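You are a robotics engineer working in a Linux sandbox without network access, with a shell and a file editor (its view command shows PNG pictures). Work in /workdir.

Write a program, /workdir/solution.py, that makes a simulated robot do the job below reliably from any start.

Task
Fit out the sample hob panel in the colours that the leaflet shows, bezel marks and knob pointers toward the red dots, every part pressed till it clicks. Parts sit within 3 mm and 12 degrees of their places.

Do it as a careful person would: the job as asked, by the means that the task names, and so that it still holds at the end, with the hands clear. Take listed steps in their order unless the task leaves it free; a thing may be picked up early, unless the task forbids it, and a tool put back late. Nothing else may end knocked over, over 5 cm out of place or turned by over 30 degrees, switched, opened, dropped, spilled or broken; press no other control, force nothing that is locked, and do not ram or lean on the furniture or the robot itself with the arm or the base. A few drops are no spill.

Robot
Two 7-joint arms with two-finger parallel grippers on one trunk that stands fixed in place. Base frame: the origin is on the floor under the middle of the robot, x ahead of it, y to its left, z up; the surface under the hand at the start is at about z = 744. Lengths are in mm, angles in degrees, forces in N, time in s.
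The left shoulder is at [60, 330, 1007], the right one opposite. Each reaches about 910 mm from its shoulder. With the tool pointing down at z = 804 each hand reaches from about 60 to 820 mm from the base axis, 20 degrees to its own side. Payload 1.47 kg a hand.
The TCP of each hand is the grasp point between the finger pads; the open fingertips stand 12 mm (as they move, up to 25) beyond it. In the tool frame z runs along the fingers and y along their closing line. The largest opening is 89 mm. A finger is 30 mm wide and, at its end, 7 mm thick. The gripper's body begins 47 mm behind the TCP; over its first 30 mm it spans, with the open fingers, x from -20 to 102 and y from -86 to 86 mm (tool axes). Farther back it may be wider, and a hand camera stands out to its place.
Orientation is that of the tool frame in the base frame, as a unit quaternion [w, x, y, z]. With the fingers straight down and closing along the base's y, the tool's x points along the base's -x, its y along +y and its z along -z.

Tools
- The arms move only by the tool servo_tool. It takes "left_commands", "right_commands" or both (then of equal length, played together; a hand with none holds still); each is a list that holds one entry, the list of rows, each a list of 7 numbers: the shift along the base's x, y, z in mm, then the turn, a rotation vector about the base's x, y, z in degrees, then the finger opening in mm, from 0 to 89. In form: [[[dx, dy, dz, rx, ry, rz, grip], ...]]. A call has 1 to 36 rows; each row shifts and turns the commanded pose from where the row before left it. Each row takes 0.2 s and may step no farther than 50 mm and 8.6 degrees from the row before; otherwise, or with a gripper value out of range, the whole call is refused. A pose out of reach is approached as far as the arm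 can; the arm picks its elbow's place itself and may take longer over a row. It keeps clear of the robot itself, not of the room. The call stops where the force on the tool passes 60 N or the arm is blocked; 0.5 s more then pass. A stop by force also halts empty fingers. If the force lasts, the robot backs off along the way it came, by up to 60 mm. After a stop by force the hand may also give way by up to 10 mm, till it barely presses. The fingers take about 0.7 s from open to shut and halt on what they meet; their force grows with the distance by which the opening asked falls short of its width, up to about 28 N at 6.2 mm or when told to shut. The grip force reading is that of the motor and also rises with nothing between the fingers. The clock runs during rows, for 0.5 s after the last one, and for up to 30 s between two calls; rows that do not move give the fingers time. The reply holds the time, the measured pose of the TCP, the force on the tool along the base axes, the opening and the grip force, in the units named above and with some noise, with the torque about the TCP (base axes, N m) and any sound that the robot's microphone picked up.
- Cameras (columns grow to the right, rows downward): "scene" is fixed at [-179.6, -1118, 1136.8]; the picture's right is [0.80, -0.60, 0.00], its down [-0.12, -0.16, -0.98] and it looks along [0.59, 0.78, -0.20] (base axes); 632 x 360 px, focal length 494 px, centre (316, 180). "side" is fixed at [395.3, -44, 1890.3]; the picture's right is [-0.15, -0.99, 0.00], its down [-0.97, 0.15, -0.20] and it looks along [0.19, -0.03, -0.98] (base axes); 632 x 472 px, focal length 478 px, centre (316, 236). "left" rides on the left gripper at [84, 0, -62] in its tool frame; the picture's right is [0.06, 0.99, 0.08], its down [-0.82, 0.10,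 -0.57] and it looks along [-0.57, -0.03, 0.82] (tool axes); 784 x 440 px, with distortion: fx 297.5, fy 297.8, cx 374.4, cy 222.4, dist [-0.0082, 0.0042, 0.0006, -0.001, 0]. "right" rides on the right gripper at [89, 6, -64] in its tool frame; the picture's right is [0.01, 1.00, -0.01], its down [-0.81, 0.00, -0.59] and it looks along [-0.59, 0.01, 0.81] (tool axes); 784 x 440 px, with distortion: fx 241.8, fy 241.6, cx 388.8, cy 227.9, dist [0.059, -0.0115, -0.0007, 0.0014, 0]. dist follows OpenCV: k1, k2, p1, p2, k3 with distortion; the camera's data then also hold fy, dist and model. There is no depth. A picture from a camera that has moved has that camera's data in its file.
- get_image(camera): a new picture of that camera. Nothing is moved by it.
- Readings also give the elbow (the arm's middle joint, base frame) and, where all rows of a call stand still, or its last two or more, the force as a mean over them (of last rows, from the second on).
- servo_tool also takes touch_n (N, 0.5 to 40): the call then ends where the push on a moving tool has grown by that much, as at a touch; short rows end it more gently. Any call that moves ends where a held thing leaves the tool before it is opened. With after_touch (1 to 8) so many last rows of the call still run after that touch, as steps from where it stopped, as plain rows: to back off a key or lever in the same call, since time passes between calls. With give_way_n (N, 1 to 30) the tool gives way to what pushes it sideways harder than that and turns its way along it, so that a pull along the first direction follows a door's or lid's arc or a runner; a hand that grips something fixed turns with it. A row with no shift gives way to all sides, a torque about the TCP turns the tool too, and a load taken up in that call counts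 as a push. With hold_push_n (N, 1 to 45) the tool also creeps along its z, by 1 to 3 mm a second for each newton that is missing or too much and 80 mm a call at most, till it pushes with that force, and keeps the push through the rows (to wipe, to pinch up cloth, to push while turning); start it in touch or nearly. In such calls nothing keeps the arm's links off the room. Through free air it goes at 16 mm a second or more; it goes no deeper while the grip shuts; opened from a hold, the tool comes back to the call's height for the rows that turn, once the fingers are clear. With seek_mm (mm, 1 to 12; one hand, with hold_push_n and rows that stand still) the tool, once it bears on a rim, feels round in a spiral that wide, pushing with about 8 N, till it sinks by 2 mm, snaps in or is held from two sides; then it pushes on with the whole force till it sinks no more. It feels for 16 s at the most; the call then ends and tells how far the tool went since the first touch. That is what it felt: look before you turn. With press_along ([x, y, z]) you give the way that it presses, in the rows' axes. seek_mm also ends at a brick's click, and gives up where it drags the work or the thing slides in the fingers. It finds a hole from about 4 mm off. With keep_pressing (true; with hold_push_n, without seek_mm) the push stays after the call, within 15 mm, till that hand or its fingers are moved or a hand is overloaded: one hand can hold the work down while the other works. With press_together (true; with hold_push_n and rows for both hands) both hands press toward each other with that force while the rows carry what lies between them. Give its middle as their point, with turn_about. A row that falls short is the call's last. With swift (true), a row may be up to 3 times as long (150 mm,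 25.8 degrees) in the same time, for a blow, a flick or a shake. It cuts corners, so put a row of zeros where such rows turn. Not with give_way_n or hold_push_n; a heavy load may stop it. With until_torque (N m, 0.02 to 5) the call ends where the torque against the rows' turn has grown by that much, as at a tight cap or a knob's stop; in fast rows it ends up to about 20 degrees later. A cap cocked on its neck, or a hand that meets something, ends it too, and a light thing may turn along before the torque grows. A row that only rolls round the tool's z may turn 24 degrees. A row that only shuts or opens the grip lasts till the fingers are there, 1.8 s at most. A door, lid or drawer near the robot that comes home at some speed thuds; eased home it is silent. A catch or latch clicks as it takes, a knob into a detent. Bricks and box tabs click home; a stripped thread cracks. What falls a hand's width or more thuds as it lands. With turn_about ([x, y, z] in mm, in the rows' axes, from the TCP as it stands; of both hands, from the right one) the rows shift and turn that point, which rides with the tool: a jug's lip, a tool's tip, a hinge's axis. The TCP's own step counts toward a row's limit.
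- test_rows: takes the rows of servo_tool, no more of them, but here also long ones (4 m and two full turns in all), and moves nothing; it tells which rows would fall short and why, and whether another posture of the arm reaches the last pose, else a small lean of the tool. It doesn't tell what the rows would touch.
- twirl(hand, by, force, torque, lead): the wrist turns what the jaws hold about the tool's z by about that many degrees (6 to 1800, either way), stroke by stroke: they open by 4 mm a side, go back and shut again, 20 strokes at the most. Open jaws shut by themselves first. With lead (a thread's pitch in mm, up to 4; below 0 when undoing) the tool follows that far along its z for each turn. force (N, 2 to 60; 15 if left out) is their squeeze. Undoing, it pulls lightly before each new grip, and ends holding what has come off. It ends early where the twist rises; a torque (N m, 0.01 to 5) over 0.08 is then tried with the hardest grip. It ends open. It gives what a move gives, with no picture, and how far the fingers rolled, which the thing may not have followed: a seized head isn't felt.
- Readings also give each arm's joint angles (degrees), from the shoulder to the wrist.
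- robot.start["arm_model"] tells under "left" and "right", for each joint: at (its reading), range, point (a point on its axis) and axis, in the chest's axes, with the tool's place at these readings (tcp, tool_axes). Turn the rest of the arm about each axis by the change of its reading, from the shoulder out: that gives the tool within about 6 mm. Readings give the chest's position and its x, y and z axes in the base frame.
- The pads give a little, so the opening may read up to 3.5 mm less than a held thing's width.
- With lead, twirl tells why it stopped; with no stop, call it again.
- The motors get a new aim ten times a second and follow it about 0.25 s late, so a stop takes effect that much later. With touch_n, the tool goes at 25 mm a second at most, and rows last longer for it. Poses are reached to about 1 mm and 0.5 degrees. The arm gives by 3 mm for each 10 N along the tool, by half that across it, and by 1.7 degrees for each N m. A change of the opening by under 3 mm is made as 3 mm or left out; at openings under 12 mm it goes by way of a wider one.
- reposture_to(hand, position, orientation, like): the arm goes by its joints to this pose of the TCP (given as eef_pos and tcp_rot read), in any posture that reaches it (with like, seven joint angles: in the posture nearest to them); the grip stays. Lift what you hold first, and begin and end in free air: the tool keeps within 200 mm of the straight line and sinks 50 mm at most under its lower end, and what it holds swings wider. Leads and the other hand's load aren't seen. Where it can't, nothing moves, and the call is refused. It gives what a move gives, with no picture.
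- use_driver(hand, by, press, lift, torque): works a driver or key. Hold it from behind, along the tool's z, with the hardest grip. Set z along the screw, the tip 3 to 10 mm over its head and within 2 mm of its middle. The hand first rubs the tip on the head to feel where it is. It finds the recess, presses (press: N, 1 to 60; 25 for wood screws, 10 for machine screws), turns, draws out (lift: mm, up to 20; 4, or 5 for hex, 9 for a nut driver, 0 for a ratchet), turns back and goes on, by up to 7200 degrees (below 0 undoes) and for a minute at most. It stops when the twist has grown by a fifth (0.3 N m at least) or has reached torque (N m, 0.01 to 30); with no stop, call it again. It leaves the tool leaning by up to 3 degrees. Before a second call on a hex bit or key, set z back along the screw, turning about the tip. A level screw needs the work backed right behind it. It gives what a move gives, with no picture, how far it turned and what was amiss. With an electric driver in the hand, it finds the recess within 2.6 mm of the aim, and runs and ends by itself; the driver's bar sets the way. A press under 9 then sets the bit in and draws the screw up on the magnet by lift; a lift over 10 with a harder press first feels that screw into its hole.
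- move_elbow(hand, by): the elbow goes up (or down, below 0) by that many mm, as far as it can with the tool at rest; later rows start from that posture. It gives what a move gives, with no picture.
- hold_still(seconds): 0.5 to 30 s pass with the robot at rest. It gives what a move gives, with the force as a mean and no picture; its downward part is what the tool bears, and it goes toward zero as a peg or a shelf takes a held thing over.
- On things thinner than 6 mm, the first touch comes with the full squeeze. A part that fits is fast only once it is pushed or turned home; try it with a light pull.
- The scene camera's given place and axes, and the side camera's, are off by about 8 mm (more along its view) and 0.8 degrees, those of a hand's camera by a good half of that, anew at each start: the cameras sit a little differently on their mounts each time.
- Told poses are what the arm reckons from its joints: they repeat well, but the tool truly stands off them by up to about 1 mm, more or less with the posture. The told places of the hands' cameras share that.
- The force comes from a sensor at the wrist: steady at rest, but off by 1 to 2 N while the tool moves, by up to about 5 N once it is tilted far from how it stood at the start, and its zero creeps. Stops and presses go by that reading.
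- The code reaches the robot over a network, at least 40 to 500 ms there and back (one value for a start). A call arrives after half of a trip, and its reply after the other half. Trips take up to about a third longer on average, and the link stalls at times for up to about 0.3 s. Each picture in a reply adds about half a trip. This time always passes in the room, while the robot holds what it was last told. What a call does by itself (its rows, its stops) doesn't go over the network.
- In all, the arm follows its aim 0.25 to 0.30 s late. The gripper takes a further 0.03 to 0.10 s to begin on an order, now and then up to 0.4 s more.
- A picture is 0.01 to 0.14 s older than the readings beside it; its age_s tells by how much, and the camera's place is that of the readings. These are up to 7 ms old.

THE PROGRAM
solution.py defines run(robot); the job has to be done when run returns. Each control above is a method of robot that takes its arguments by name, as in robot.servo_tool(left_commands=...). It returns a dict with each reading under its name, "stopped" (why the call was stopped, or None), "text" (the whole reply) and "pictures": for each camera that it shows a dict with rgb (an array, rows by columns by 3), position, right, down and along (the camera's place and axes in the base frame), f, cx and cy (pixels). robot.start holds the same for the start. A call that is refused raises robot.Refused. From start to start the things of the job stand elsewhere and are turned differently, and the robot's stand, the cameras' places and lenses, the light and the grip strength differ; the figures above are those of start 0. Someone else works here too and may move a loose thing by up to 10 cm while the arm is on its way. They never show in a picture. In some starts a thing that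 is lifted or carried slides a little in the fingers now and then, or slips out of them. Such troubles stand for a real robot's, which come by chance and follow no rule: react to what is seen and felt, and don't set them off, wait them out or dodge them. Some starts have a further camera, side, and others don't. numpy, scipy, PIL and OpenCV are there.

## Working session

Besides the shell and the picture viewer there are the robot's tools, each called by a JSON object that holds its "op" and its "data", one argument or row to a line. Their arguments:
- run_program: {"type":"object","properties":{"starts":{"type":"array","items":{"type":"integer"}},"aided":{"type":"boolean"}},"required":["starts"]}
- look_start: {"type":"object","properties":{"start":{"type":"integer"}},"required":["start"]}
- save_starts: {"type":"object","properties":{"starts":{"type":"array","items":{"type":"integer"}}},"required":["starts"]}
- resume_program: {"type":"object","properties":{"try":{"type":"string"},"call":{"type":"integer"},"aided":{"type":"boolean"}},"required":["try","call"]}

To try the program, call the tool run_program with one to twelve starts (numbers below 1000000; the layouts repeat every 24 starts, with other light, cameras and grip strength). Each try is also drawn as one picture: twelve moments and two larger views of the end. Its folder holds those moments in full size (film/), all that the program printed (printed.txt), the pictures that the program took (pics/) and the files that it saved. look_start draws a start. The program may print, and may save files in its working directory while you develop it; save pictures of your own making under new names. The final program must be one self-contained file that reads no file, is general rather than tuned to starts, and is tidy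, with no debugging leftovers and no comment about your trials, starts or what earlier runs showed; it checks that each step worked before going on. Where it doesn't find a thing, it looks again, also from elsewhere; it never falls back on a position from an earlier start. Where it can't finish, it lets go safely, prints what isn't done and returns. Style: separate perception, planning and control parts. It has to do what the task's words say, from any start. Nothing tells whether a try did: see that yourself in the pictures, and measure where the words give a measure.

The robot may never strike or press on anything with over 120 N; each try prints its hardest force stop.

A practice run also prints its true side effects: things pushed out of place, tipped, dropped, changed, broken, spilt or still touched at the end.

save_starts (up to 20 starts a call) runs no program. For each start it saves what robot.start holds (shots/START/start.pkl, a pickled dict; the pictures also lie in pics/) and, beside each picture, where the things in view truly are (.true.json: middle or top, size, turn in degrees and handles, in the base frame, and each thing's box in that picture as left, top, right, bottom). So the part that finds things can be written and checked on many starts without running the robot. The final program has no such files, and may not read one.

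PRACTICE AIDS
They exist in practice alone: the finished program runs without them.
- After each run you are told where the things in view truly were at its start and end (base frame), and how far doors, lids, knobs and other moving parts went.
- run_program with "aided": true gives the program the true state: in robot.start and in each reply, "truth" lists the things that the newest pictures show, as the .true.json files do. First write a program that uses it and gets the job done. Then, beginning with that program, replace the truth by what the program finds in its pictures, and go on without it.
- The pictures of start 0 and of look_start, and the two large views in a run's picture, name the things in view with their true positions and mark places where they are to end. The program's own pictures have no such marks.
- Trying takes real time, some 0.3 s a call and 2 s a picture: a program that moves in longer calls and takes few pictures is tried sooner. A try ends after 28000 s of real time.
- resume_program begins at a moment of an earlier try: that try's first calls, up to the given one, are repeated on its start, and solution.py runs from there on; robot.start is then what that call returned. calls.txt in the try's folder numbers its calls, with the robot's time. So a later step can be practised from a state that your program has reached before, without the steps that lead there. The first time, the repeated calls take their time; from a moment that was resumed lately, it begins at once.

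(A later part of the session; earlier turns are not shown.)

```bash
cd /workdir && cat src/58_world.py src/60_plan.py
```

```text
# ---- What is known of the table -------------------------------------------------------


@dataclass(eq=False)
class Seat:
    kind: Kind
    u: float
    colour: str = ""
    under: "Seat" = None  # the seat whose part has to be fitted first
    filled: bool = False
    clicked: bool = False
    troubles: int = 0

    @property
    def name(self):
        place = f" at place {SPINDLE_U.index(self.u) + 1}" if self.u in SPINDLE_U else ""
        return f"{self.colour} {self.kind.name}{place}".strip()


@dataclass
class World:
    panel: Panel
    leaflet: Leaflet
    parts: list = field(default_factory=list)  # the loose ones
    seats: list = field(default_factory=list)
    palette: dict = field(default_factory=lambda: {KNOB: dict(KNOB_COLOURS), CAP: dict(CAP_COLOURS)})

    @property
    def scale(self):
        return self.panel.scale

    @property
    def table_z(self):
        return self.panel.table_z

    def seated(self, seat):
        """A seat's part as it is to end."""
        angle = self.panel.yaw if seat.kind.length else self.panel.dots_heading
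        return Part(seat.kind, self.panel.to_base([seat.u, 0.0, seat.kind.seat_height]), seat.colour,
                    angle)

    def parts_for(self, seat):
        return [part for part in self.parts if (part.kind, part.colour) == (seat.kind, seat.colour)]

    def things(self):
        """The loose and the fitted parts."""
        return self.parts + [self.seated(seat) for seat in self.seats if seat.filled]

    def on_table(self, points):
        """Which points lie on the work table, in front of the leaflet or beside it."""
        along, behind, _ = np.moveaxis((points - self.leaflet.foot) @ turn("z", self.leaflet.yaw),
                                       -1, 0)
        beside = np.abs(along) > self.leaflet.width / 2
        return ((behind < np.where(beside, 120.0, 0.0)) & (points[..., 0] > 270.0)
                & (np.linalg.norm((points - self.panel.middle)[..., :2], axis=-1) < 680.0))

    def solids(self, parts):
        """These parts' convex pieces, each by a few of its points."""
        return [part.middle(self.scale) + piece[::len(piece) // 24 or 1]
                for part in parts for piece in part.shape(self.scale)]

    def fixtures(self):
        """The panel, what is on it and the leaflet, as convex solids that hide the table."""
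        fitted = [self.seated(seat) for seat in self.seats if seat.filled]
        return [self.panel.body, self.leaflet.corners, *self.solids(fitted)]

    def lookalikes(self, look):
        """The known things that have a look, as convex solids."""
        solids = self.solids([part for part in self.things() if part.look == look])
        return [self.leaflet.corners, *solids, *(self.panel.black_pieces if look == "dim" else [])]

    def clearance(self, points, ignore=None):
        """The distance of each point from the nearest thing on the table."""
        def apart(*gaps):
            gaps = np.array(gaps)
            return np.linalg.norm(np.maximum(gaps, 0.0), axis=0) + np.minimum(gaps.max(axis=0), 0.0)

        u, v, w = self.panel.from_base(points).T
        distances = [apart(PANEL_U[0] - u, u - PANEL_U[1], np.abs(v) - PANEL_V, w),
                     apart(np.abs(u - TIMER_U) - TIMER_FRAME[0], np.abs(v) - TIMER_FRAME[1],
                           w - TIMER_FRAME[2]),
                     *(apart(np.hypot(u - at, v) - radius, w - top) for at, radius, top in POSTS)]
        for part in self.things():
            if part is not ignore:
                x, y, z = ((points - part.middle(self.scale)) @ part.axes / self.scale).T
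                sides = ([np.abs(x) - part.kind.length / 2, np.abs(y) - part.kind.width / 2]
                         if part.kind.length else [np.hypot(x, y) - part.kind.radius])
                distances.append(apart(*sides, np.abs(z) - part.kind.height / 2))
        across, _, out = self.leaflet.from_base(points).T
        return np.minimum(self.scale * np.min(distances, axis=0),
                          apart(np.abs(across) - self.leaflet.width / 2, out) - 5.0)

    def free_height(self, start, end, radius=60.0):
        """The top of the highest thing near the straight way between two points."""
        way = np.linspace(start, end, 40)
        u, v, _ = self.panel.from_base(way).T
        tops = [self.table_z + self.scale * KNOB.height]
        if np.any((u > PANEL_U[0] - radius) & (u < PANEL_U[1] + radius)
                  & (np.abs(v) < PANEL_V + radius)):
            tops.append(self.panel.origin[2] + self.scale * SPINDLE_HEIGHT)
        for part in self.things():
            if np.linalg.norm((way - part.foot)[:, :2], axis=1).min() < part.kind.radius + radius:
                tops.append(2 * part.middle(self.scale)[2] - part.foot[2])
        return max(tops)

    def observe(self, view):
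        """Takes in what a view shows of the upright loose parts, and returns the parts seen."""
        finder = PartFinder(view, self.scale, self.fixtures())
        seen = finder.find_all(self.table_z, self.on_table, self.palette)
        kept = []
        for old in self.parts:
            rivals = [new for new in seen if overlap(new, old)]
            if rivals and (old.tilt or all(new.name != old.name and new.score < old.score
                                           for new in rivals)):
                seen = [new for new in seen if new not in rivals]
                kept.append(old)
            elif not rivals and not finder.is_bare(old):
                kept.append(old)
        self.parts = kept + seen
        return seen

    def learn_hues(self):
        """Names the yellow and the orange cap by comparing them, and keeps their hues."""
        caps = [part for part in self.parts if part.kind is CAP and part.look == "warm"]
        caps = sorted(sorted(caps, key=lambda cap: -cap.score)[:2], key=lambda cap: wrap(cap.hue))
        if len(caps) == 2 and wrap(caps[1].hue - caps[0].hue) > 15.0:
            for cap, colour in zip(caps, ("orange", "yellow")):
                cap.colour, self.palette[CAP][colour] = colour, cap.hue

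    def needed(self, name):
        return sum(not seat.filled and self.seated(seat).name == name for seat in self.seats)

    def lacks(self, seat):
        return len(self.parts_for(seat)) < self.needed(self.seated(seat).name)

    def take_unaccounted(self, wanted, known):
        """Drops and returns the sightings that may be the wanted part, as no other is missed."""
        def trust(part):
            return any(overlap(part, old) for old in known), part.score

        kept, dropped = [], []
        for part in sorted(self.parts, key=trust, reverse=True):
            room = self.needed(part.name) - sum(other.name == part.name for other in kept)
            if part.name == wanted.name:
                room = (room - 1) * trust(part)[0]
            (kept if room > 0 else dropped).append(part)
        self.parts = kept
        return dropped

    def forget(self, part):
        self.parts = [other for other in self.parts
                      if other is not part and not (overlap(other, part) and other.look == part.look)]

    def add(self, part):
        self.forget(part)
        self.parts.append(part)


# ======================================================================================
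# Planning
# ======================================================================================

ARM_REACH = 632.0   # from the shoulder to the wrist, short of the full stretch
WRIST = (76.0, 247.0)  # how far it stands off the tool's axis and behind the TCP
MAX_ROLL = 150.0    # of the last joint, short of its end
LEANS = (0.0, 15.0, 25.0, 35.0, 45.0, 55.0, 62.0)
CAMERA = np.array([88.0, 0.0, -63.0])  # roughly, in the tool frame


@dataclass
class Stance:
    """A pose of the tool with its closing line level."""

    position: np.ndarray
    yaw: float
    lean: float = 0.0

    @property
    def axes(self):
        return tool_axes(self.yaw, self.lean)

    def shifted(self, shift):
        return Stance(self.position + shift, self.yaw, self.lean)

    def at_height(self, z):
        return Stance(at_height(self.position, z), self.yaw, self.lean)


@dataclass
class Grasp:
    """How a part is taken: by what width, and with the tool how turned and shifted against it."""

    twist: float
    lean: float
    width: float
    margin: float     # on each side of it while the fingers are open
    tip_height: float  # over its foot
    ahead: float      # of its middle, toward the camera's side

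    def stance(self, part):
        yaw = wrap((part.angle or 0.0) + self.twist)
        edge = -14.0 * np.sign(self.lean)
        lowest = part.foot + self.tip_height * UP + self.ahead * direction(yaw)
        lowest = lowest + edge * (1.0 if part.tipped else 0.2) * direction(yaw)
        return Stance(lowest - tool_axes(yaw, self.lean) @ [edge, 0.0, tip_length(self.width)], yaw,
                      self.lean)

    @property
    def opening(self):
        return self.width + 2 * self.margin


class Load:
    """A part as it sits in a gripper."""

    def __init__(self, part, scale, stance):
        self.part = part
        self.middle = (part.middle(scale) - stance.position) @ stance.axes * [1.0, 0.0, 1.0]
        self.points = np.vstack(part.shape(scale)) @ stance.axes + self.middle
        self.axis = part.axes[:, 2] @ stance.axes
        self.twist = stance.yaw - (part.angle or 0.0)
        if part.kind.length:
            self.twist -= wrap(self.twist, 90.0)

    def hang(self, axes):
        """From the TCP to the part's foot, with the tool turned like this."""
        return at_height(axes @ self.middle, (self.points @ axes[2]).min())

    def tilt(self, lean):
        return math.degrees(math.acos(np.clip(tool_axes(0.0, lean)[2] @ self.axis, -1.0, 1.0)))


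def plan_steps(knob_colours, cap_colours):
    """The seats, grouped in the leaflet's steps."""
    bezels = [Seat(BEZEL, u) for u in SPINDLE_U]
    knobs = [Seat(KNOB, seat.u, colour, seat) for seat, colour in zip(bezels, knob_colours)]
    caps = [Seat(CAP, seat.u, colour, seat) for seat, colour in zip(knobs, cap_colours)]
    return [bezels, knobs, caps, [Seat(KEY, STUD_U), Seat(LENS, TIMER_U)]]


# ---- What the arms reach ---------------------------------------------------------------


def other_hand(hand):
    return "left" if hand == "right" else "right"


def nearest_hands(point):
    return sorted(SIDE, key=lambda hand: level_distance(point, SHOULDER[hand]))


def azimuth(hand, point):
    return heading(np.asarray(point)[:2] - SHOULDER[hand][:2])


def roll_of(hand, stance):
    """The last joint's angle, roughly: zero with the camera on the side away from the shoulder."""
    return wrap(stance.yaw - azimuth(hand, stance.position))


def stretch(hand, stance):
    """How far the wrist stands from the shoulder."""
    along = stance.axes[:, 2]
    flange = stance.position - WRIST[1] * along - SHOULDER[hand]
    ahead = flange @ along
    return math.hypot(ahead, np.linalg.norm(flange - ahead * along) - WRIST[0])


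def in_reach(hand, stance, spare=0.0):
    return (200.0 < stretch(hand, stance) < ARM_REACH - spare
            and abs(roll_of(hand, stance)) <= MAX_ROLL
            and SIDE[hand] * stance.position[1] > -270.0)


def hands_over(point, spare=0.0):
    """The hands that reach a point with the fingers straight down, the nearer one first."""
    return [hand for hand in nearest_hands(point)
            if in_reach(hand, Stance(point + 70.0 * UP, azimuth(hand, point)), spare)]


def gripper_points(hand, stance, gap):
    """Points on the outside of the fingers, the gripper, its camera and the wrist."""
    points = [box_corners(np.linspace(*xs, 7), ys, np.linspace(*zs, 3))
              for xs, ys, zs in gripper_blocks(gap)]
    points.append(box_corners((-25.0, 38.0), (-60.0, 0.0, 60.0), (-47.0,)))
    points.append(box_corners((-40.0, 40.0), (-45.0, 0.0, 45.0), (-80.0, -150.0, -WRIST[1])))
    points.append(box_corners((60.0, 85.0, 112.0), (-35.0, 0.0, 35.0), (-47.0, -110.0)))
    if abs(roll_of(hand, stance)) < 70.0:
        points.append(box_corners((-WRIST[0] - 45.0,), (-45.0, 0.0, 45.0), (-215.0, -280.0)))
    return stance.position + np.concatenate(points) @ stance.axes.T


def parking(hand):
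    return Stance(np.array([480.0, 610.0 * SIDE[hand], 940.0]), 0.0)


def drawn_in(hand, stance):
    """The stance moved to a distance from the shoulder at which it can rise and lean freely."""
    distance = level_distance(stance.position, SHOULDER[hand])
    shift = np.clip(distance, 450.0, 620.0) - distance
    return stance.shifted(shift * direction(azimuth(hand, stance.position)))


def plan_way(world, hand, start, goal, hang):
    """Stances that lead up, over the things on the table and down; the load hangs that far."""
    corners = [start, goal]
    if abs(start.lean - goal.lean) > 12.0 or (goal.lean and abs(wrap(start.yaw - goal.yaw)) > 45.0):
        corners[1:1] = [drawn_in(hand, end) for end in corners if abs(end.lean) > 5.0]
    z = hang + 14.0 + max(world.free_height(a.position, b.position)
                          for a, b in zip(corners, corners[1:]))
    return [corner.at_height(max(z, corner.position[2])) for corner in corners] + [goal]


# ---- Which part goes where, and how it is held ------------------------------------------


def fitting_hands(world, part, seat):
    """The hands that can take a part straight from where it lies to its seat."""
    if part.tilt or part.foot[2] > world.table_z + 1.0:
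        return []
    return [hand for hand in hands_over(world.seated(seat).foot) if hand in hands_over(part.foot, 4.0)]


def choose_task(world, seats, busy_hand):
    """The seat to fill next and the part for it, with the fewest hand-overs and changes of hand."""
    parts = list({part: None for seat in seats for part in world.parts_for(seat)})
    costs = np.full((len(seats), len(parts)), 1e6)
    for (i, seat), (j, part) in itertools.product(enumerate(seats), enumerate(parts)):
        if part in world.parts_for(seat):
            costs[i, j] = (level_distance(part.foot, world.seated(seat).foot) - 5000 * part.score
                           + 1000 * (not fitting_hands(world, part, seat)))
    tasks = [(seats[i], parts[j]) for i, j in zip(*linear_sum_assignment(costs)) if costs[i, j] < 1e6]

    def rank(task):
        seat, part = task
        lies_well = not part.tilt and part.foot[2] < world.table_z + 1.0
        hands = fitting_hands(world, part, seat) or nearest_hands(part.foot)[:1]
        return seat.troubles // 3, lies_well, busy_hand not in hands

    return min(tasks, key=rank, default=(seats[0], None))


def seat_yaw(world, hand, seat, twist):
    """The easiest yaw of the tool that has a part, held with this twist, right on its seat."""
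    part = world.seated(seat)
    if part.kind.length:
        twists = [twist, twist + 180.0]
    elif part.kind.pointed:
        twists = [twist]
    else:
        twists = np.array([0.0, 15.0, -15.0, 180.0, 165.0, -165.0]) + 90.0 * (part.kind is KEY)
    ahead = azimuth(hand, part.foot)
    return min((part.angle + twist for twist in twists), key=lambda yaw: abs(wrap(yaw - ahead)))


def grasp_twists(part):
    """The tool's yaws against a part's own angle, each with the width gripped and a cost."""
    kind = part.kind
    for twist in np.arange(-180.0, 180.0, 90.0 if kind.length and not part.tipped else 10.0):
        sideways = abs(wrap(twist, 180.0))
        if part.tipped:
            width = np.ptp(part.shape(1.0) @ direction(part.angle + twist + 90.0))
            steep = math.sin(math.radians(part.tilt))
            yield twist, width, width / 2 + steep * (sideways / 4 + 8.0 * (abs(twist) > 90.0))
        elif kind.length:
            yield twist, kind.length if sideways else kind.width, sideways / 20.0
        elif part.tilt:
            yield twist, kind.foot_width, 0.0
        elif kind is KNOB:
            yield twist, kind.width, min(sideways / 40.0, 1.0) ** 2 + 15.0 * (sideways > 40.0)
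        else:
            yield twist, kind.width, 0.0


def tip_heights(part, lean):
    """How high over a part's foot the fingertips may go, the best first, at scale 1."""
    if part.tipped:
        half = -part.shape(1.0)[..., 2].min()
        return [max(half - depth + 0.24 * min(lean, 0.0), 1.5) for depth in (8.0, 4.0)]
    if part.tilt:
        return [{KNOB: 16.0, KEY: 9.2, CAP: 6.2}.get(part.kind, part.kind.grip_height)]
    return [(4.5 if part.kind is KNOB else 2.0) if lean else part.kind.grip_height]


def plan_grasp(world, hand, part, present_yaw, seat=None):
    """The best clear grasp: upright and fit for the seat, or without one, leaning if need be."""
    leans = LEANS[:1] if seat else (-15.0,) * (75.0 < part.tilt < 130.0) + LEANS
    for least_room, lean in itertools.product((1.0,) if seat else (1.0, -1.5), leans):
        options = []
        for (twist, width, cost), (rank, height), ahead in itertools.product(
                grasp_twists(part), enumerate(tip_heights(part, lean)), (0.0, 6.0, -6.0)):
            skirt = 2.0 * (part.kind is KNOB and not part.tilt) + 3.0 * bool(part.tilt)
            grasp = Grasp(twist, lean, world.scale * width, 6.0 + skirt, world.scale * height, ahead)
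            stance = grasp.stance(part)
            rolls = [roll_of(hand, stance)]
            if seat:
                goal = Stance(world.seated(seat).foot, seat_yaw(world, hand, seat, twist))
                rolls.append(roll_of(hand, goal))
            if (abs(rolls[-1]) > MAX_ROLL or (seat and cost > 10.0) or (lean > 0 and ahead > 0)
                    or not in_reach(hand, stance) or not in_reach(hand, stance.shifted(60.0 * UP))):
                continue
            cost += sum((roll / 110.0) ** 4 for roll in rolls) + abs(rolls[0] - rolls[-1]) / 300.0
            cost += min(abs(wrap(stance.yaw - present_yaw)), 30.0) / 30.0 + 3.0 * rank
            cost += abs(ahead - 6.0 * (part.tipped and part.tilt > 50.0 and abs(twist) < 90.0)) / 2.5
            options += [(cost, grasp), (cost + 2.5, replace(grasp, margin=3.5 + skirt / 2))]
        best_cost, best = math.inf, None
        for cost, grasp in sorted(options, key=lambda option: option[0]):
            if cost < best_cost:
                room = grasp_room(world, hand, part, grasp)
                cost += 12.0 / max(room - least_room + 1.0, 1e-6)
                if room > least_room and cost < best_cost:
                    best_cost, best = cost, grasp
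        if best:
            return best
    return None


def grasp_room(world, hand, part, grasp, ignore=None):
    """How near the gripper comes to anything else while it closes on a part."""
    stance = grasp.stance(part)
    points = np.vstack([gripper_points(hand, stance, gap) for gap in (grasp.opening, grasp.width)])
    return world.clearance(points, ignore or part).min() if points[:, 2].min() > world.table_z else -9.0


def plan_set_down(world, hand, load, stance, takers):
    """A stance that sets a load, as upright as it will go, where one of the takers can pick it."""
    lean = min((stance.lean, *LEANS), key=lambda lean: round(load.tilt(lean) / 4))
    if load.tilt(lean) > 50.0:
        lean = stance.lean
    spots = world.panel.to_base(level_grid(np.arange(-200.0, 500.0, 15.0),
                                           np.arange(-170.0, 171.0, 10.0), -PANEL_HEIGHT))
    spots = spots[world.on_table(spots)]
    room = np.minimum(world.clearance(spots) - world.scale * load.part.kind.radius, 45.0)
    way = np.linalg.norm(spots - at_height(stance.position, world.table_z), axis=1)
    rolls = sorted((-110.0, -75.0, -40.0, 0.0, 40.0, 75.0, 110.0),
                   key=lambda roll: abs(roll - roll_of(hand, stance)))
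    if 50.0 < load.tilt(lean) < 130.0:
        rolls.sort(key=lambda roll: abs(wrap(roll - load.twist)))
    elif lean - stance.lean > 35.0:
        rolls = [roll for roll in rolls if abs(roll) > 70.0]
    for index in np.argsort(way / 25.0 - room):
        spot = spots[index]
        if room[index] < 12.0 or not set(takers) & set(hands_over(spot, 25.0)):
            continue
        for roll in rolls:
            yaw = azimuth(hand, spot) + roll
            down = Stance(spot - load.hang(tool_axes(yaw, lean)), yaw, lean)
            tip = 15.0 * abs(down.axes[2, 0]) - tip_length(load.part.kind.width) * down.axes[2, 2]
            down = down.at_height(max(down.position[2], world.table_z + tip))
            points = gripper_points(hand, down, 2 * load.part.kind.radius + 14)
            if (in_reach(hand, down, 15.0) and world.clearance(points).min() > 6.0
                    and points[:, 2].min() > world.table_z - 1.0):
                return down
    raise Trouble("there is no free spot on the table")


def press_yaw(hand, part, yaw):
    """The yaw nearest to this one at which shut fingers keep off a knob's pointer."""
    if part.kind is not KNOB:
        return yaw
    ahead = azimuth(hand, part.foot)
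    return min((part.angle + 75.0, part.angle - 75.0),
               key=lambda option: abs(wrap(option - ahead) - 0.7 * wrap(yaw - ahead)))


def beside_seat(world, hand, start, over):
    """The stance from which a load crosses onto the panel by the shortest way, if it is one."""
    u, v, _ = world.panel.from_base(start.position) - world.panel.from_base(over.position)
    aside = math.copysign(world.scale * (PANEL_V + 45.0), v) * direction(world.panel.dots_heading)
    worth_it = abs(u) > 0.6 * abs(v) and abs(v) > PANEL_V
    return [over.shifted(aside)] if worth_it and in_reach(hand, over.shifted(aside), 8.0) else []


def meeting_stance(world, hand):
    """Where a hand points level at the other one, to pass a part to it or take one."""
    return Stance(np.array([470.0, 40.0 * SIDE[hand], world.table_z + 190.0]), -90.0 * SIDE[hand], 90.0)


# ---- Where to look from ------------------------------------------------------------------


def survey_stances(hand, again=False):
    """Stances from which a hand's camera takes in its half of the table."""
    side = SIDE[hand]
    if again:
        return [Stance(np.array([x, side * y, 990.0]), 0.0, 20.0)
                for x, y in ((430.0, 520.0), (430.0, 130.0), (650.0, 130.0), (650.0, 520.0))]
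    return [Stance(np.array([560.0, side * y, 1020.0]), -90.0 * side, 15.0)
            for y in (470.0, 260.0, 50.0)]


def calibration_stances(hand, panel, rise=0.0):
    """Stances over the spindles that differ in roll, height and lean."""
    over = panel.to_base([105.0, 0.0, rise])
    ahead = azimuth(hand, over)
    over = over - max(level_distance(over, SHOULDER[hand]) - 650.0, 0.0) * direction(ahead)
    side = SIDE[hand]
    return [Stance(over + 210.0 * UP - 30.0 * direction(ahead), ahead - 50.0 * side, 25.0),
            Stance(over + 105.0 * UP, ahead - 120.0 * side),
            Stance(over + 150.0 * UP, ahead - 40.0 * side),
            Stance(over + 100.0 * UP - 30.0 * direction(ahead), ahead + 20.0 * side, 30.0),
            Stance(over + 90.0 * UP, ahead + 50.0 * side),
            Stance(over + 120.0 * UP, ahead + 120.0 * side)]


def hover_stance(world, hand, above, gap):
    """From over a grasp, drawn back so that the fingers don't hide the part, and clear of things."""
    back = above.shifted(-20.0 * direction(above.yaw))
    hover = back if not above.lean and in_reach(hand, back) else above
    while min(world.clearance(gripper_points(hand, end.at_height(hover.position[2]), gap)).min()
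              for end in (hover, above)) < 10.0:
        hover = hover.shifted(8.0 * UP)
    return hover


def aimed_stances(world, hand, point, distance, leans):
    """Free stances with a point in plain sight of the camera, each with its line of sight."""
    floor = world.free_height(point, point, 130.0) + 15.0
    for yaw, lean, slant in itertools.product(range(-180, 180, 15), leans, (18, 26, 34)):
        axes = tool_axes(yaw, lean)
        sight = axes @ [-math.sin(math.radians(slant)), 0.0, math.cos(math.radians(slant))]
        stance = Stance(point - distance * sight - axes @ CAMERA, yaw, lean)
        if in_reach(hand, stance, 8.0) and stretch(hand, stance) > 260.0:
            points = gripper_points(hand, stance, OPEN)
            if points[:, 2].min() > floor and world.clearance(points).min() > 18.0:
                yield stance, sight


def reading_stances(world):
    """Hands and stances that show the leaflet's chart, the clearest first."""
    options = []
    for hand, distance in itertools.product(SIDE, (150.0, 175.0, 210.0, 260.0)):
        aimed = [(-sight @ world.leaflet.axes[:, 2] / distance - abs(stance.lean) * 2e-5, hand, stance)
                 for stance, sight in aimed_stances(world, hand, world.leaflet.chart, distance,
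                                                    (-30, -15, 0, 35, 50))]
        options += sorted(aimed, key=lambda option: -option[0])[:1]
    return [option[1:] for option in sorted(options, key=lambda option: -option[0])]


def viewing_stances(world, hand, point, distance):
    """Up to three stances that show a point from sides as different as can be."""
    options = [(stance, sight)
               for stance, sight in aimed_stances(world, hand, point, distance, (0, 20, 45))
               if sight[2] < -0.75]
    chosen = [max(options, key=lambda option: option[1][2])] if options else []
    for _ in range(2 * len(chosen)):
        chosen.append(min(options, key=lambda option: option[0].lean / 300.0
                          + max(option[1] @ sight for _, sight in chosen)))
    return sorted((stance for stance, _ in chosen), key=lambda stance: roll_of(hand, stance))
```

```bash
cd /workdir && cat src/70_control.py; cat dev/tail.py dev/sh.sh dev/ed.py dev/lib.py
```

```text
# ======================================================================================
# Control
# ======================================================================================

JOINT_STIFFNESS = 1000.0 * np.array([1400.0, 1400.0, 930.0, 930.0, 930.0, 750.0, 750.0])  # N mm/rad
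TOOL_GIVE = np.diag([0.15, 0.15, 0.3])  # mm/N with the fingers straight down
ROW_TURN = 8.3
ROWS_A_CALL = 36


class Arm:
    """One arm with its gripper and camera. It keeps track of the pose last commanded."""

    def __init__(self, robot, hand):
        self.robot, self.hand = robot, hand
        self.model = robot.start["arm_model"][hand]
        self.mount_error, self.tint = np.zeros(6), None
        self.load, self.sounds = None, []
        self._read(robot.start)
        view = View(robot.start["pictures"][hand], hand, self.gap)
        self.tool_in_camera = (self.position - view.position) @ view.axes, view.axes.T @ self.axes
        self.aim, self.aim_axes = self.position, self.axes
        self.grip = min(self.gap, OPEN)

    def _read(self, reply):
        self.position = np.array(reply[f"{self.hand}_eef_pos"], float)
        self.axes = Rotation.from_quat(np.roll(reply[f"{self.hand}_tcp_rot"], -1)).as_matrix()
        self.force = np.array(reply[f"{self.hand}_contact_force"], float)
        self.gap = float(reply[f"{self.hand}_finger_gap"])
        self.joints = np.array(reply[f"{self.hand}_joint angles"], float)
        self._listen(reply)

    def _listen(self, reply):
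        self.sounds += [line for line in reply["text"].splitlines() if line.startswith("heard")]

    def heard_click(self):
        return any("snap" in sound or "click" in sound for sound in self.sounds)

    @staticmethod
    def _stance(position, axes):
        return Stance(position, wrap(heading(axes[:, 1]) + 90.0), heading([-axes[2, 2], axes[2, 0]]))

    @property
    def stance(self):
        return self._stance(self.position, self.axes)

    def look(self):
        """A picture of the hand's camera, once the arm has come to rest."""
        time.sleep(0.25)
        reply = self.robot.get_image(camera=self.hand)
        self._listen(reply)
        view = View(reply["pictures"][self.hand], self.hand, self.gap, *self.tool_in_camera)
        return view.corrected(self.mount_error, self.tint)

    def play(self, steps, **options):
        """Runs rows of shifts and turns, and returns why they were stopped, if they were."""
        rows = [[*map(float, step), float(self.grip)] for step in steps]
        reply = self.robot.servo_tool(**{f"{self.hand}_commands": [rows]}, **options)
        self._read(reply)
        stopped = reply["stopped"] or ""
        shift = np.sum(rows, axis=0)[:3]
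        self.aim = self.aim + shift
        for row in rows:
            self.aim_axes = turn_by(row[3:6]) @ self.aim_axes
        if "on the row's line" in stopped:
            self.aim = self.aim + shift * (shift @ (self.position - self.aim)) / (shift @ shift)
        elif stopped or "hold_push_n" in options or "out of reach" in reply["text"]:
            self.aim, self.aim_axes = self.position, self.axes
        if self.load and self.gap < 5.0:
            name, self.load = self.load.part.name, None
            raise Trouble(f"the {name} has slipped out of the fingers")
        return stopped

    def _steps_to(self, goal, pace):
        """Rows to a stance, which roll the last joint the way round that its range allows."""
        start = self._stance(self.aim, self.aim_axes)
        joint = SIDE[self.hand] * self.joints[6]
        rolls = joint + wrap(roll_of(self.hand, start) - joint), roll_of(self.hand, goal)
        for count in itertools.count(int(np.linalg.norm(goal.position - self.aim) / pace) + 1):
            places = np.linspace(self.aim, goal.position, count + 1)
            turns = zip(places, np.linspace(*rolls, count + 1),
                        np.linspace(start.lean, goal.lean, count + 1))
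            axes = [tool_axes(azimuth(self.hand, place) + roll, lean) for place, roll, lean in turns]
            axes[0] = self.aim_axes
            turns = np.array([turn_between(a, b) for a, b in zip(axes, axes[1:])])
            if np.linalg.norm(turns[1:], axis=1).max(initial=0.0) < ROW_TURN and (
                    count > 1 or np.linalg.norm(turns[0]) < ROW_TURN):
                break
        steps = np.hstack([np.diff(places, axis=0), turns])
        pieces = int(np.linalg.norm(turns[0]) / ROW_TURN) + 1
        return np.vstack([np.tile(steps[0] / pieces, (pieces, 1)), steps[1:]])

    def is_at(self, goal, mm, degrees):
        return (np.linalg.norm(goal.position - self.position) < mm
                and np.linalg.norm(turn_between(self.axes, goal.axes)) < degrees)

    def move(self, goal, pace=45.0):
        """Goes straight to a stance through free air."""
        for tolerance in (4.5, 7.0):
            steps = self._steps_to(goal, pace)
            for first in range(0, len(steps), ROWS_A_CALL):
                stopped = self.play(steps[first:first + ROWS_A_CALL])
                if stopped:
                    raise Trouble(f"the {self.hand} hand was {stopped}")
            if self.is_at(goal, tolerance, 3.0):
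                return
            self.aim, self.aim_axes = self.position, self.axes
        raise Trouble(f"the {self.hand} hand does not reach {np.round(goal.position)}")

    def follow(self, way):
        for stance in way:
            if not self.is_at(stance, 3.0, 1.5):
                self.move(stance)

    def move_exactly(self, goal):
        """Goes to a stance close by, allowing for how far the arm now stands off its aim."""
        self.move(goal.shifted(np.clip(self.aim - self.position, -2.0, 2.0)), pace=15.0)

    @property
    def wound_up(self):
        """Whether the elbow has crept far to one side, as it does over many moves."""
        return abs(self.joints[2]) > 45.0

    def reposture(self, goal):
        """Goes by the joints to a stance in free air, with the elbow up."""
        side = SIDE[self.hand]
        like = [-side * azimuth(self.hand, goal.position), 30.0, 0.0, 90.0, 0.0, 60.0,
                float(side * roll_of(self.hand, goal))]
        orientation = np.roll(Rotation.from_matrix(goal.axes).as_quat(), 1)
        try:
            self._read(self.robot.reposture_to(hand=self.hand, position=goal.position.tolist(),
                                               orientation=orientation.tolist(), like=like))
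            self.aim, self.aim_axes = self.position, self.axes
        except self.robot.Refused:
            self.move(goal)

    def shift(self, shift, pace=15.0, **options):
        count = min(int(np.linalg.norm(shift) / pace) + 1, ROWS_A_CALL)
        return self.play([[*(np.asarray(shift) / count), 0.0, 0.0, 0.0]] * count, **options)

    def rotate(self, vector):
        count = int(np.linalg.norm(vector) / ROW_TURN) + 1
        if self.play([[0.0, 0.0, 0.0, *(np.asarray(vector) / count)]] * count):
            raise Trouble(f"the {self.hand} hand can't turn")

        self.grip = float(np.clip(opening, 0.0, OPEN))
        self.play([np.zeros(6)])

    def release(self, by):
        self.load = None
        self.set_grip(self.gap + by)

    def is_held_sideways(self):
        """Whether the load is stopped both ways along the closing line, as it is in its seat."""
        zero = self.force
        for way in (self.axes[:, 1], -self.axes[:, 1]):
            self.play([[*(3.5 * way), 0.0, 0.0, 0.0], np.zeros(6)])
            push = (zero - self.force) @ way
            self.play([[*(-3.5 * way), 0.0, 0.0, 0.0]])
            if push < 1.8:
                return False
        return True

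    def feel_down(self, depth, force=2.5, pace=1.5):
        """Lowers the tool until it touches something; tells whether it did."""
        return bool(self.shift(-depth * UP, pace, touch_n=force))

    def seek(self, radius, force):
        """Lets the held part feel for its seat in a spiral and sink into it."""
        return self.play([np.zeros(6)] * 3, hold_push_n=force, seek_mm=radius)

    def _jacobian(self):
        """How the tool shifts and turns with each joint."""
        rotation, offset, axes, points = np.eye(3), np.zeros(3), [], []
        for axis, point, angle in zip(self.model["axis"], self.model["point"],
                                      self.joints - self.model["at"]):
            axes.append(rotation @ axis)
            points.append(rotation @ point + offset)
            joint = turn_by(axes[-1] * angle)
            rotation, offset = joint @ rotation, joint @ (offset - points[-1]) + points[-1]
        tcp = rotation @ self.model["tcp"] + offset
        return np.vstack([np.cross(axes, tcp - np.array(points)).T, np.transpose(axes)])

    def change_load(self, change):
        """Changes the force on a tool that bears on something, aiming off by the arm's give."""
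        jacobian = self._jacobian()
        give = jacobian @ (jacobian[:3].T @ change / JOINT_STIFFNESS)
        step = -np.concatenate([give[:3] + TOOL_GIVE @ change, np.degrees(give[3:])])
        count = int(np.linalg.norm(step[:3]) / 2.5) + 1
        return self.play([step / count] * count + [np.zeros(6)])

    def press_until_click(self, forces):
        """From a light touch, pushes straight down in steps until it clicks, then eases off."""
        zero = self.force
        for force in forces:
            stopped = self.change_load(force * UP - (self.force - zero))
            if stopped or self.heard_click():
                break
        self.change_load(zero - self.force)




# DEV TAIL
import pickle as _pk, time as _tm
np.set_printoptions(suppress=True, precision=1, linewidth=300)
_S = dict(n=0, truth=None, job=None, calls=0)
def note(*a):
    with open('trace.txt', 'a') as f: print(*a, file=f)
class _Spy:
    def __init__(s, r): s.r = r; s.start = r.start; s.Refused = r.Refused
    def __getattr__(s, name):
        def call(**kw):
            r = getattr(s.r, name)(**kw); _S['reply'] = r; _S['calls'] += 1
            if r.get('truth'): _S['truth'] = r['truth']
            if name == 'get_image': return r
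            h = kw.get('hand') or ('left' if 'left_commands' in kw else 'right')
            std = ('stopped in', 'stops so far', 't:', 'left_', 'right_', 'chest', 'left joints', 'right joints')
            note(f"#{_S['calls']}", h[0], '' if name == 'servo_tool' else name, 't', r['t'], 'p', np.array(r[h + '_eef_pos']), 'F', np.array(r[h + '_contact_force']), 'g', r[h + '_finger_gap'], 'q', np.round(r[h + '_joint angles']).astype(int),
                 *[f'{k}={v}' for k, v in kw.items() if 'commands' not in k], (r['stopped'] or '').split('; the comm')[0].replace('the force on the tool changed by as much as was asked', 'TOUCH').replace('it sank and bears again, or is held from two sides', 'SANK').split('):')[-1], *[l for l in r['text'].split('\n') if not l.startswith(std)])
            return r
        return call
_look = Arm.look
def _look2(s):
    v = _look(s); _S['n'] += 1; w = _S['job'].world
    import sys; who = sys._getframe(1).f_code.co_name
    pic = dict(_S['reply']['pictures'][s.hand]); pic['rgb'] = cv2.imencode('.png', pic['rgb'])[1]
    _pk.dump(dict(tag=who, hand=s.hand, pic=pic, truth=_S['reply'].get('truth'), p=v.tcp, R=v.tool, parts=w and [dict(vars(p), kind=p.kind.name) for p in w.parts], wanted=_S.get('wanted'), gap=s.gap, err=s.mount_error, tint=s.tint,
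                  panel=w and vars(w.panel), leaflet=w and vars(w.leaflet), filled=w and [(x.kind.name, x.u) for x in w.seats if x.filled]), open('log%03d.pkl' % _S['n'], 'wb'))
    near = ''
    if _S['reply'].get('truth') and w:
        t = min(_S['truth'], key=lambda t: np.linalg.norm((np.array(t['centre']) - s.position) * [1, 1, .5]))
        odd = [(o['name'], o['centre'], o['tilt']) for o in _S['truth'] if o['tilt'] > 3 and o['name'] != 'leaflet' and o is not t]
        near = (*odd, t['name'], ((np.array(t['centre']) - v.tcp) @ v.tool).round(1).tolist(), 'rel', round(wrap(t['yaw'] + 90 - s.stance.yaw)), 'yaw', t['yaw'], 'tilt', t['tilt'])
    note(f"#{_S['calls']}", 'look', _S['n'], who, *near)
    return v
Arm.look = _look2
_run = run; _init = Job.__init__; _sf = StrayFinder.__init__
def _init2(s, r): _S['job'] = s; _init(s, r)
Job.__init__ = _init2
def _sf2(s, views, world, wanted):
    note('STRAY', _S['n'] - len(views) + 1, _S['n'], wanted.name)
    _pk.dump(dict(first=_S['n'] - len(views) + 1, last=_S['n'], kind=wanted.kind.name, colour=wanted.colour, parts=[dict(vars(p), kind=p.kind.name) for p in world.parts]), open('stray%03d.pkl' % _S['n'], 'wb'))
    _sf(s, views, world, wanted)
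StrayFinder.__init__ = _sf2
def run(robot):
    t = _tm.time(); c = _tm.process_time()
    try: _run(_Spy(robot))
    finally: note('real', round(_tm.time() - t), 'cpu', round(_tm.process_time() - c)); w = _S['job'].world; print('panel', w and (w.panel.origin, round(w.panel.yaw, 1), round(w.panel.scale, 3)))
#!/bin/bash
# compact trace: sh.sh run [from [to]]
sed -E -e 's/ q \[[^]]*\]//' -e 's/Part\(kind=Kind\(name=.*pointed=(True|False)\), /(/' -e 's/np.float64//g' -e 's/  +/ /g' -e 's/(left|right) hand out of reach, approached as far as the arm can/OOR/' -e 's/\[ /[/g' runs/$1*/trace.txt | awk -v a=${2:-0} -v b=${3:-99999} '/^#/{n=substr($1,2)+0} n>=a && n<=b' | cut -c1-${W:-230}
def sub(p,a,b):
    p=[f for f in __import__('glob').glob(f'/workdir/src/{p}*')][0] if p[0].isdigit() else p
    s=open(p).read(); assert s.count(a)>=1,(p,a); open(p,'w').write(s.replace(a,b))
def between(p,a,b,new):
    p=[f for f in __import__('glob').glob(f'/workdir/src/{p}*')][0] if p[0].isdigit() else p
    s=open(p).read(); i=s.index(a); j=s.index(b,i+1) if b else len(s); open(p,'w').write(s[:i]+new+s[j:])
import glob, pickle, json, time, sys, os
exec(''.join(open(f).read() for f in sorted(glob.glob('/workdir/src/*.py'))))
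np.set_printoptions(suppress=True, precision=2, linewidth=200)
def logs(d): return [pickle.load(open(f, 'rb')) for f in sorted(glob.glob(d + '/log*.pkl'))]
def mkview(l, cal=None):
    pic = dict(l['pic'])
    if pic['rgb'].ndim < 3: pic['rgb'] = cv2.imdecode(pic['rgb'], 1)
    v = View(pic, l['hand'], l['gap']); v.tcp, v.tool = l['p'], l['R']
    return v.corrected(*cal[l['hand']]) if cal else v
def calof(L): return {l['hand']: (l['err'], l['tint']) for l in L}
def mkworld(L, l=None):
    w = World(Panel(**L[-1]['panel']), Leaflet(**L[-1]['leaflet']))
    w.seats = [s for st in plan_steps(["black", "white", "red", "purple"], ["yellow", "blue", "white", "orange"]) for s in st]
    for s in w.seats: s.filled = bool(l and l['filled']) and (s.kind.name, s.u) in l['filled']
    return w
KN = {'knob bezel': BEZEL, 'hob knob': KNOB, 'centre cap': CAP, 'timer lens': LENS, 'spark key': KEY}
def startviews(i):
    s = pickle.load(open(f'/workdir/shots/{i}/start.pkl', 'rb'))
    return [View(s['pictures'][h], h, np.array(s[h + '_eef_pos']), Rotation.from_quat(np.roll(s[h + '_tcp_rot'], -1)).as_matrix(), s[h + '_finger_gap']) for h in SIDE]
def bgr(a): return np.ascontiguousarray(np.clip(a, 0, 255).astype(np.uint8)[..., ::-1])
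def sheet(ims, cols, out='/workdir/view/a.png'):
    ims = list(ims); h = max(i.shape[0] for i in ims); w = max(i.shape[1] for i in ims)
    ims = [cv2.copyMakeBorder(i, 0, h - i.shape[0], 0, w - i.shape[1], 0) for i in ims]
    while len(ims) % cols: ims.append(ims[0] * 0)
    cv2.imwrite(out, np.vstack([np.hstack(ims[r:r + cols]) for r in range(0, len(ims), cols)]))
def label(im, t, p=(2, 11), c=(0, 255, 255)): cv2.putText(im, str(t), (int(p[0]), int(p[1])), 0, .4, c, 1); return im
if os.path.exists('/workdir/view/a.png'): os.remove('/workdir/view/a.png')
def crop(v, p, w=100, h=80, f=1.7, img=None):
    c = v.project(p); im = v.rgb if img is None else img
    return cv2.resize(bgr(cv2.getRectSubPix(np.float32(im), (2 * w, 2 * h), tuple(map(float, c)))), None, fx=f, fy=f)
```

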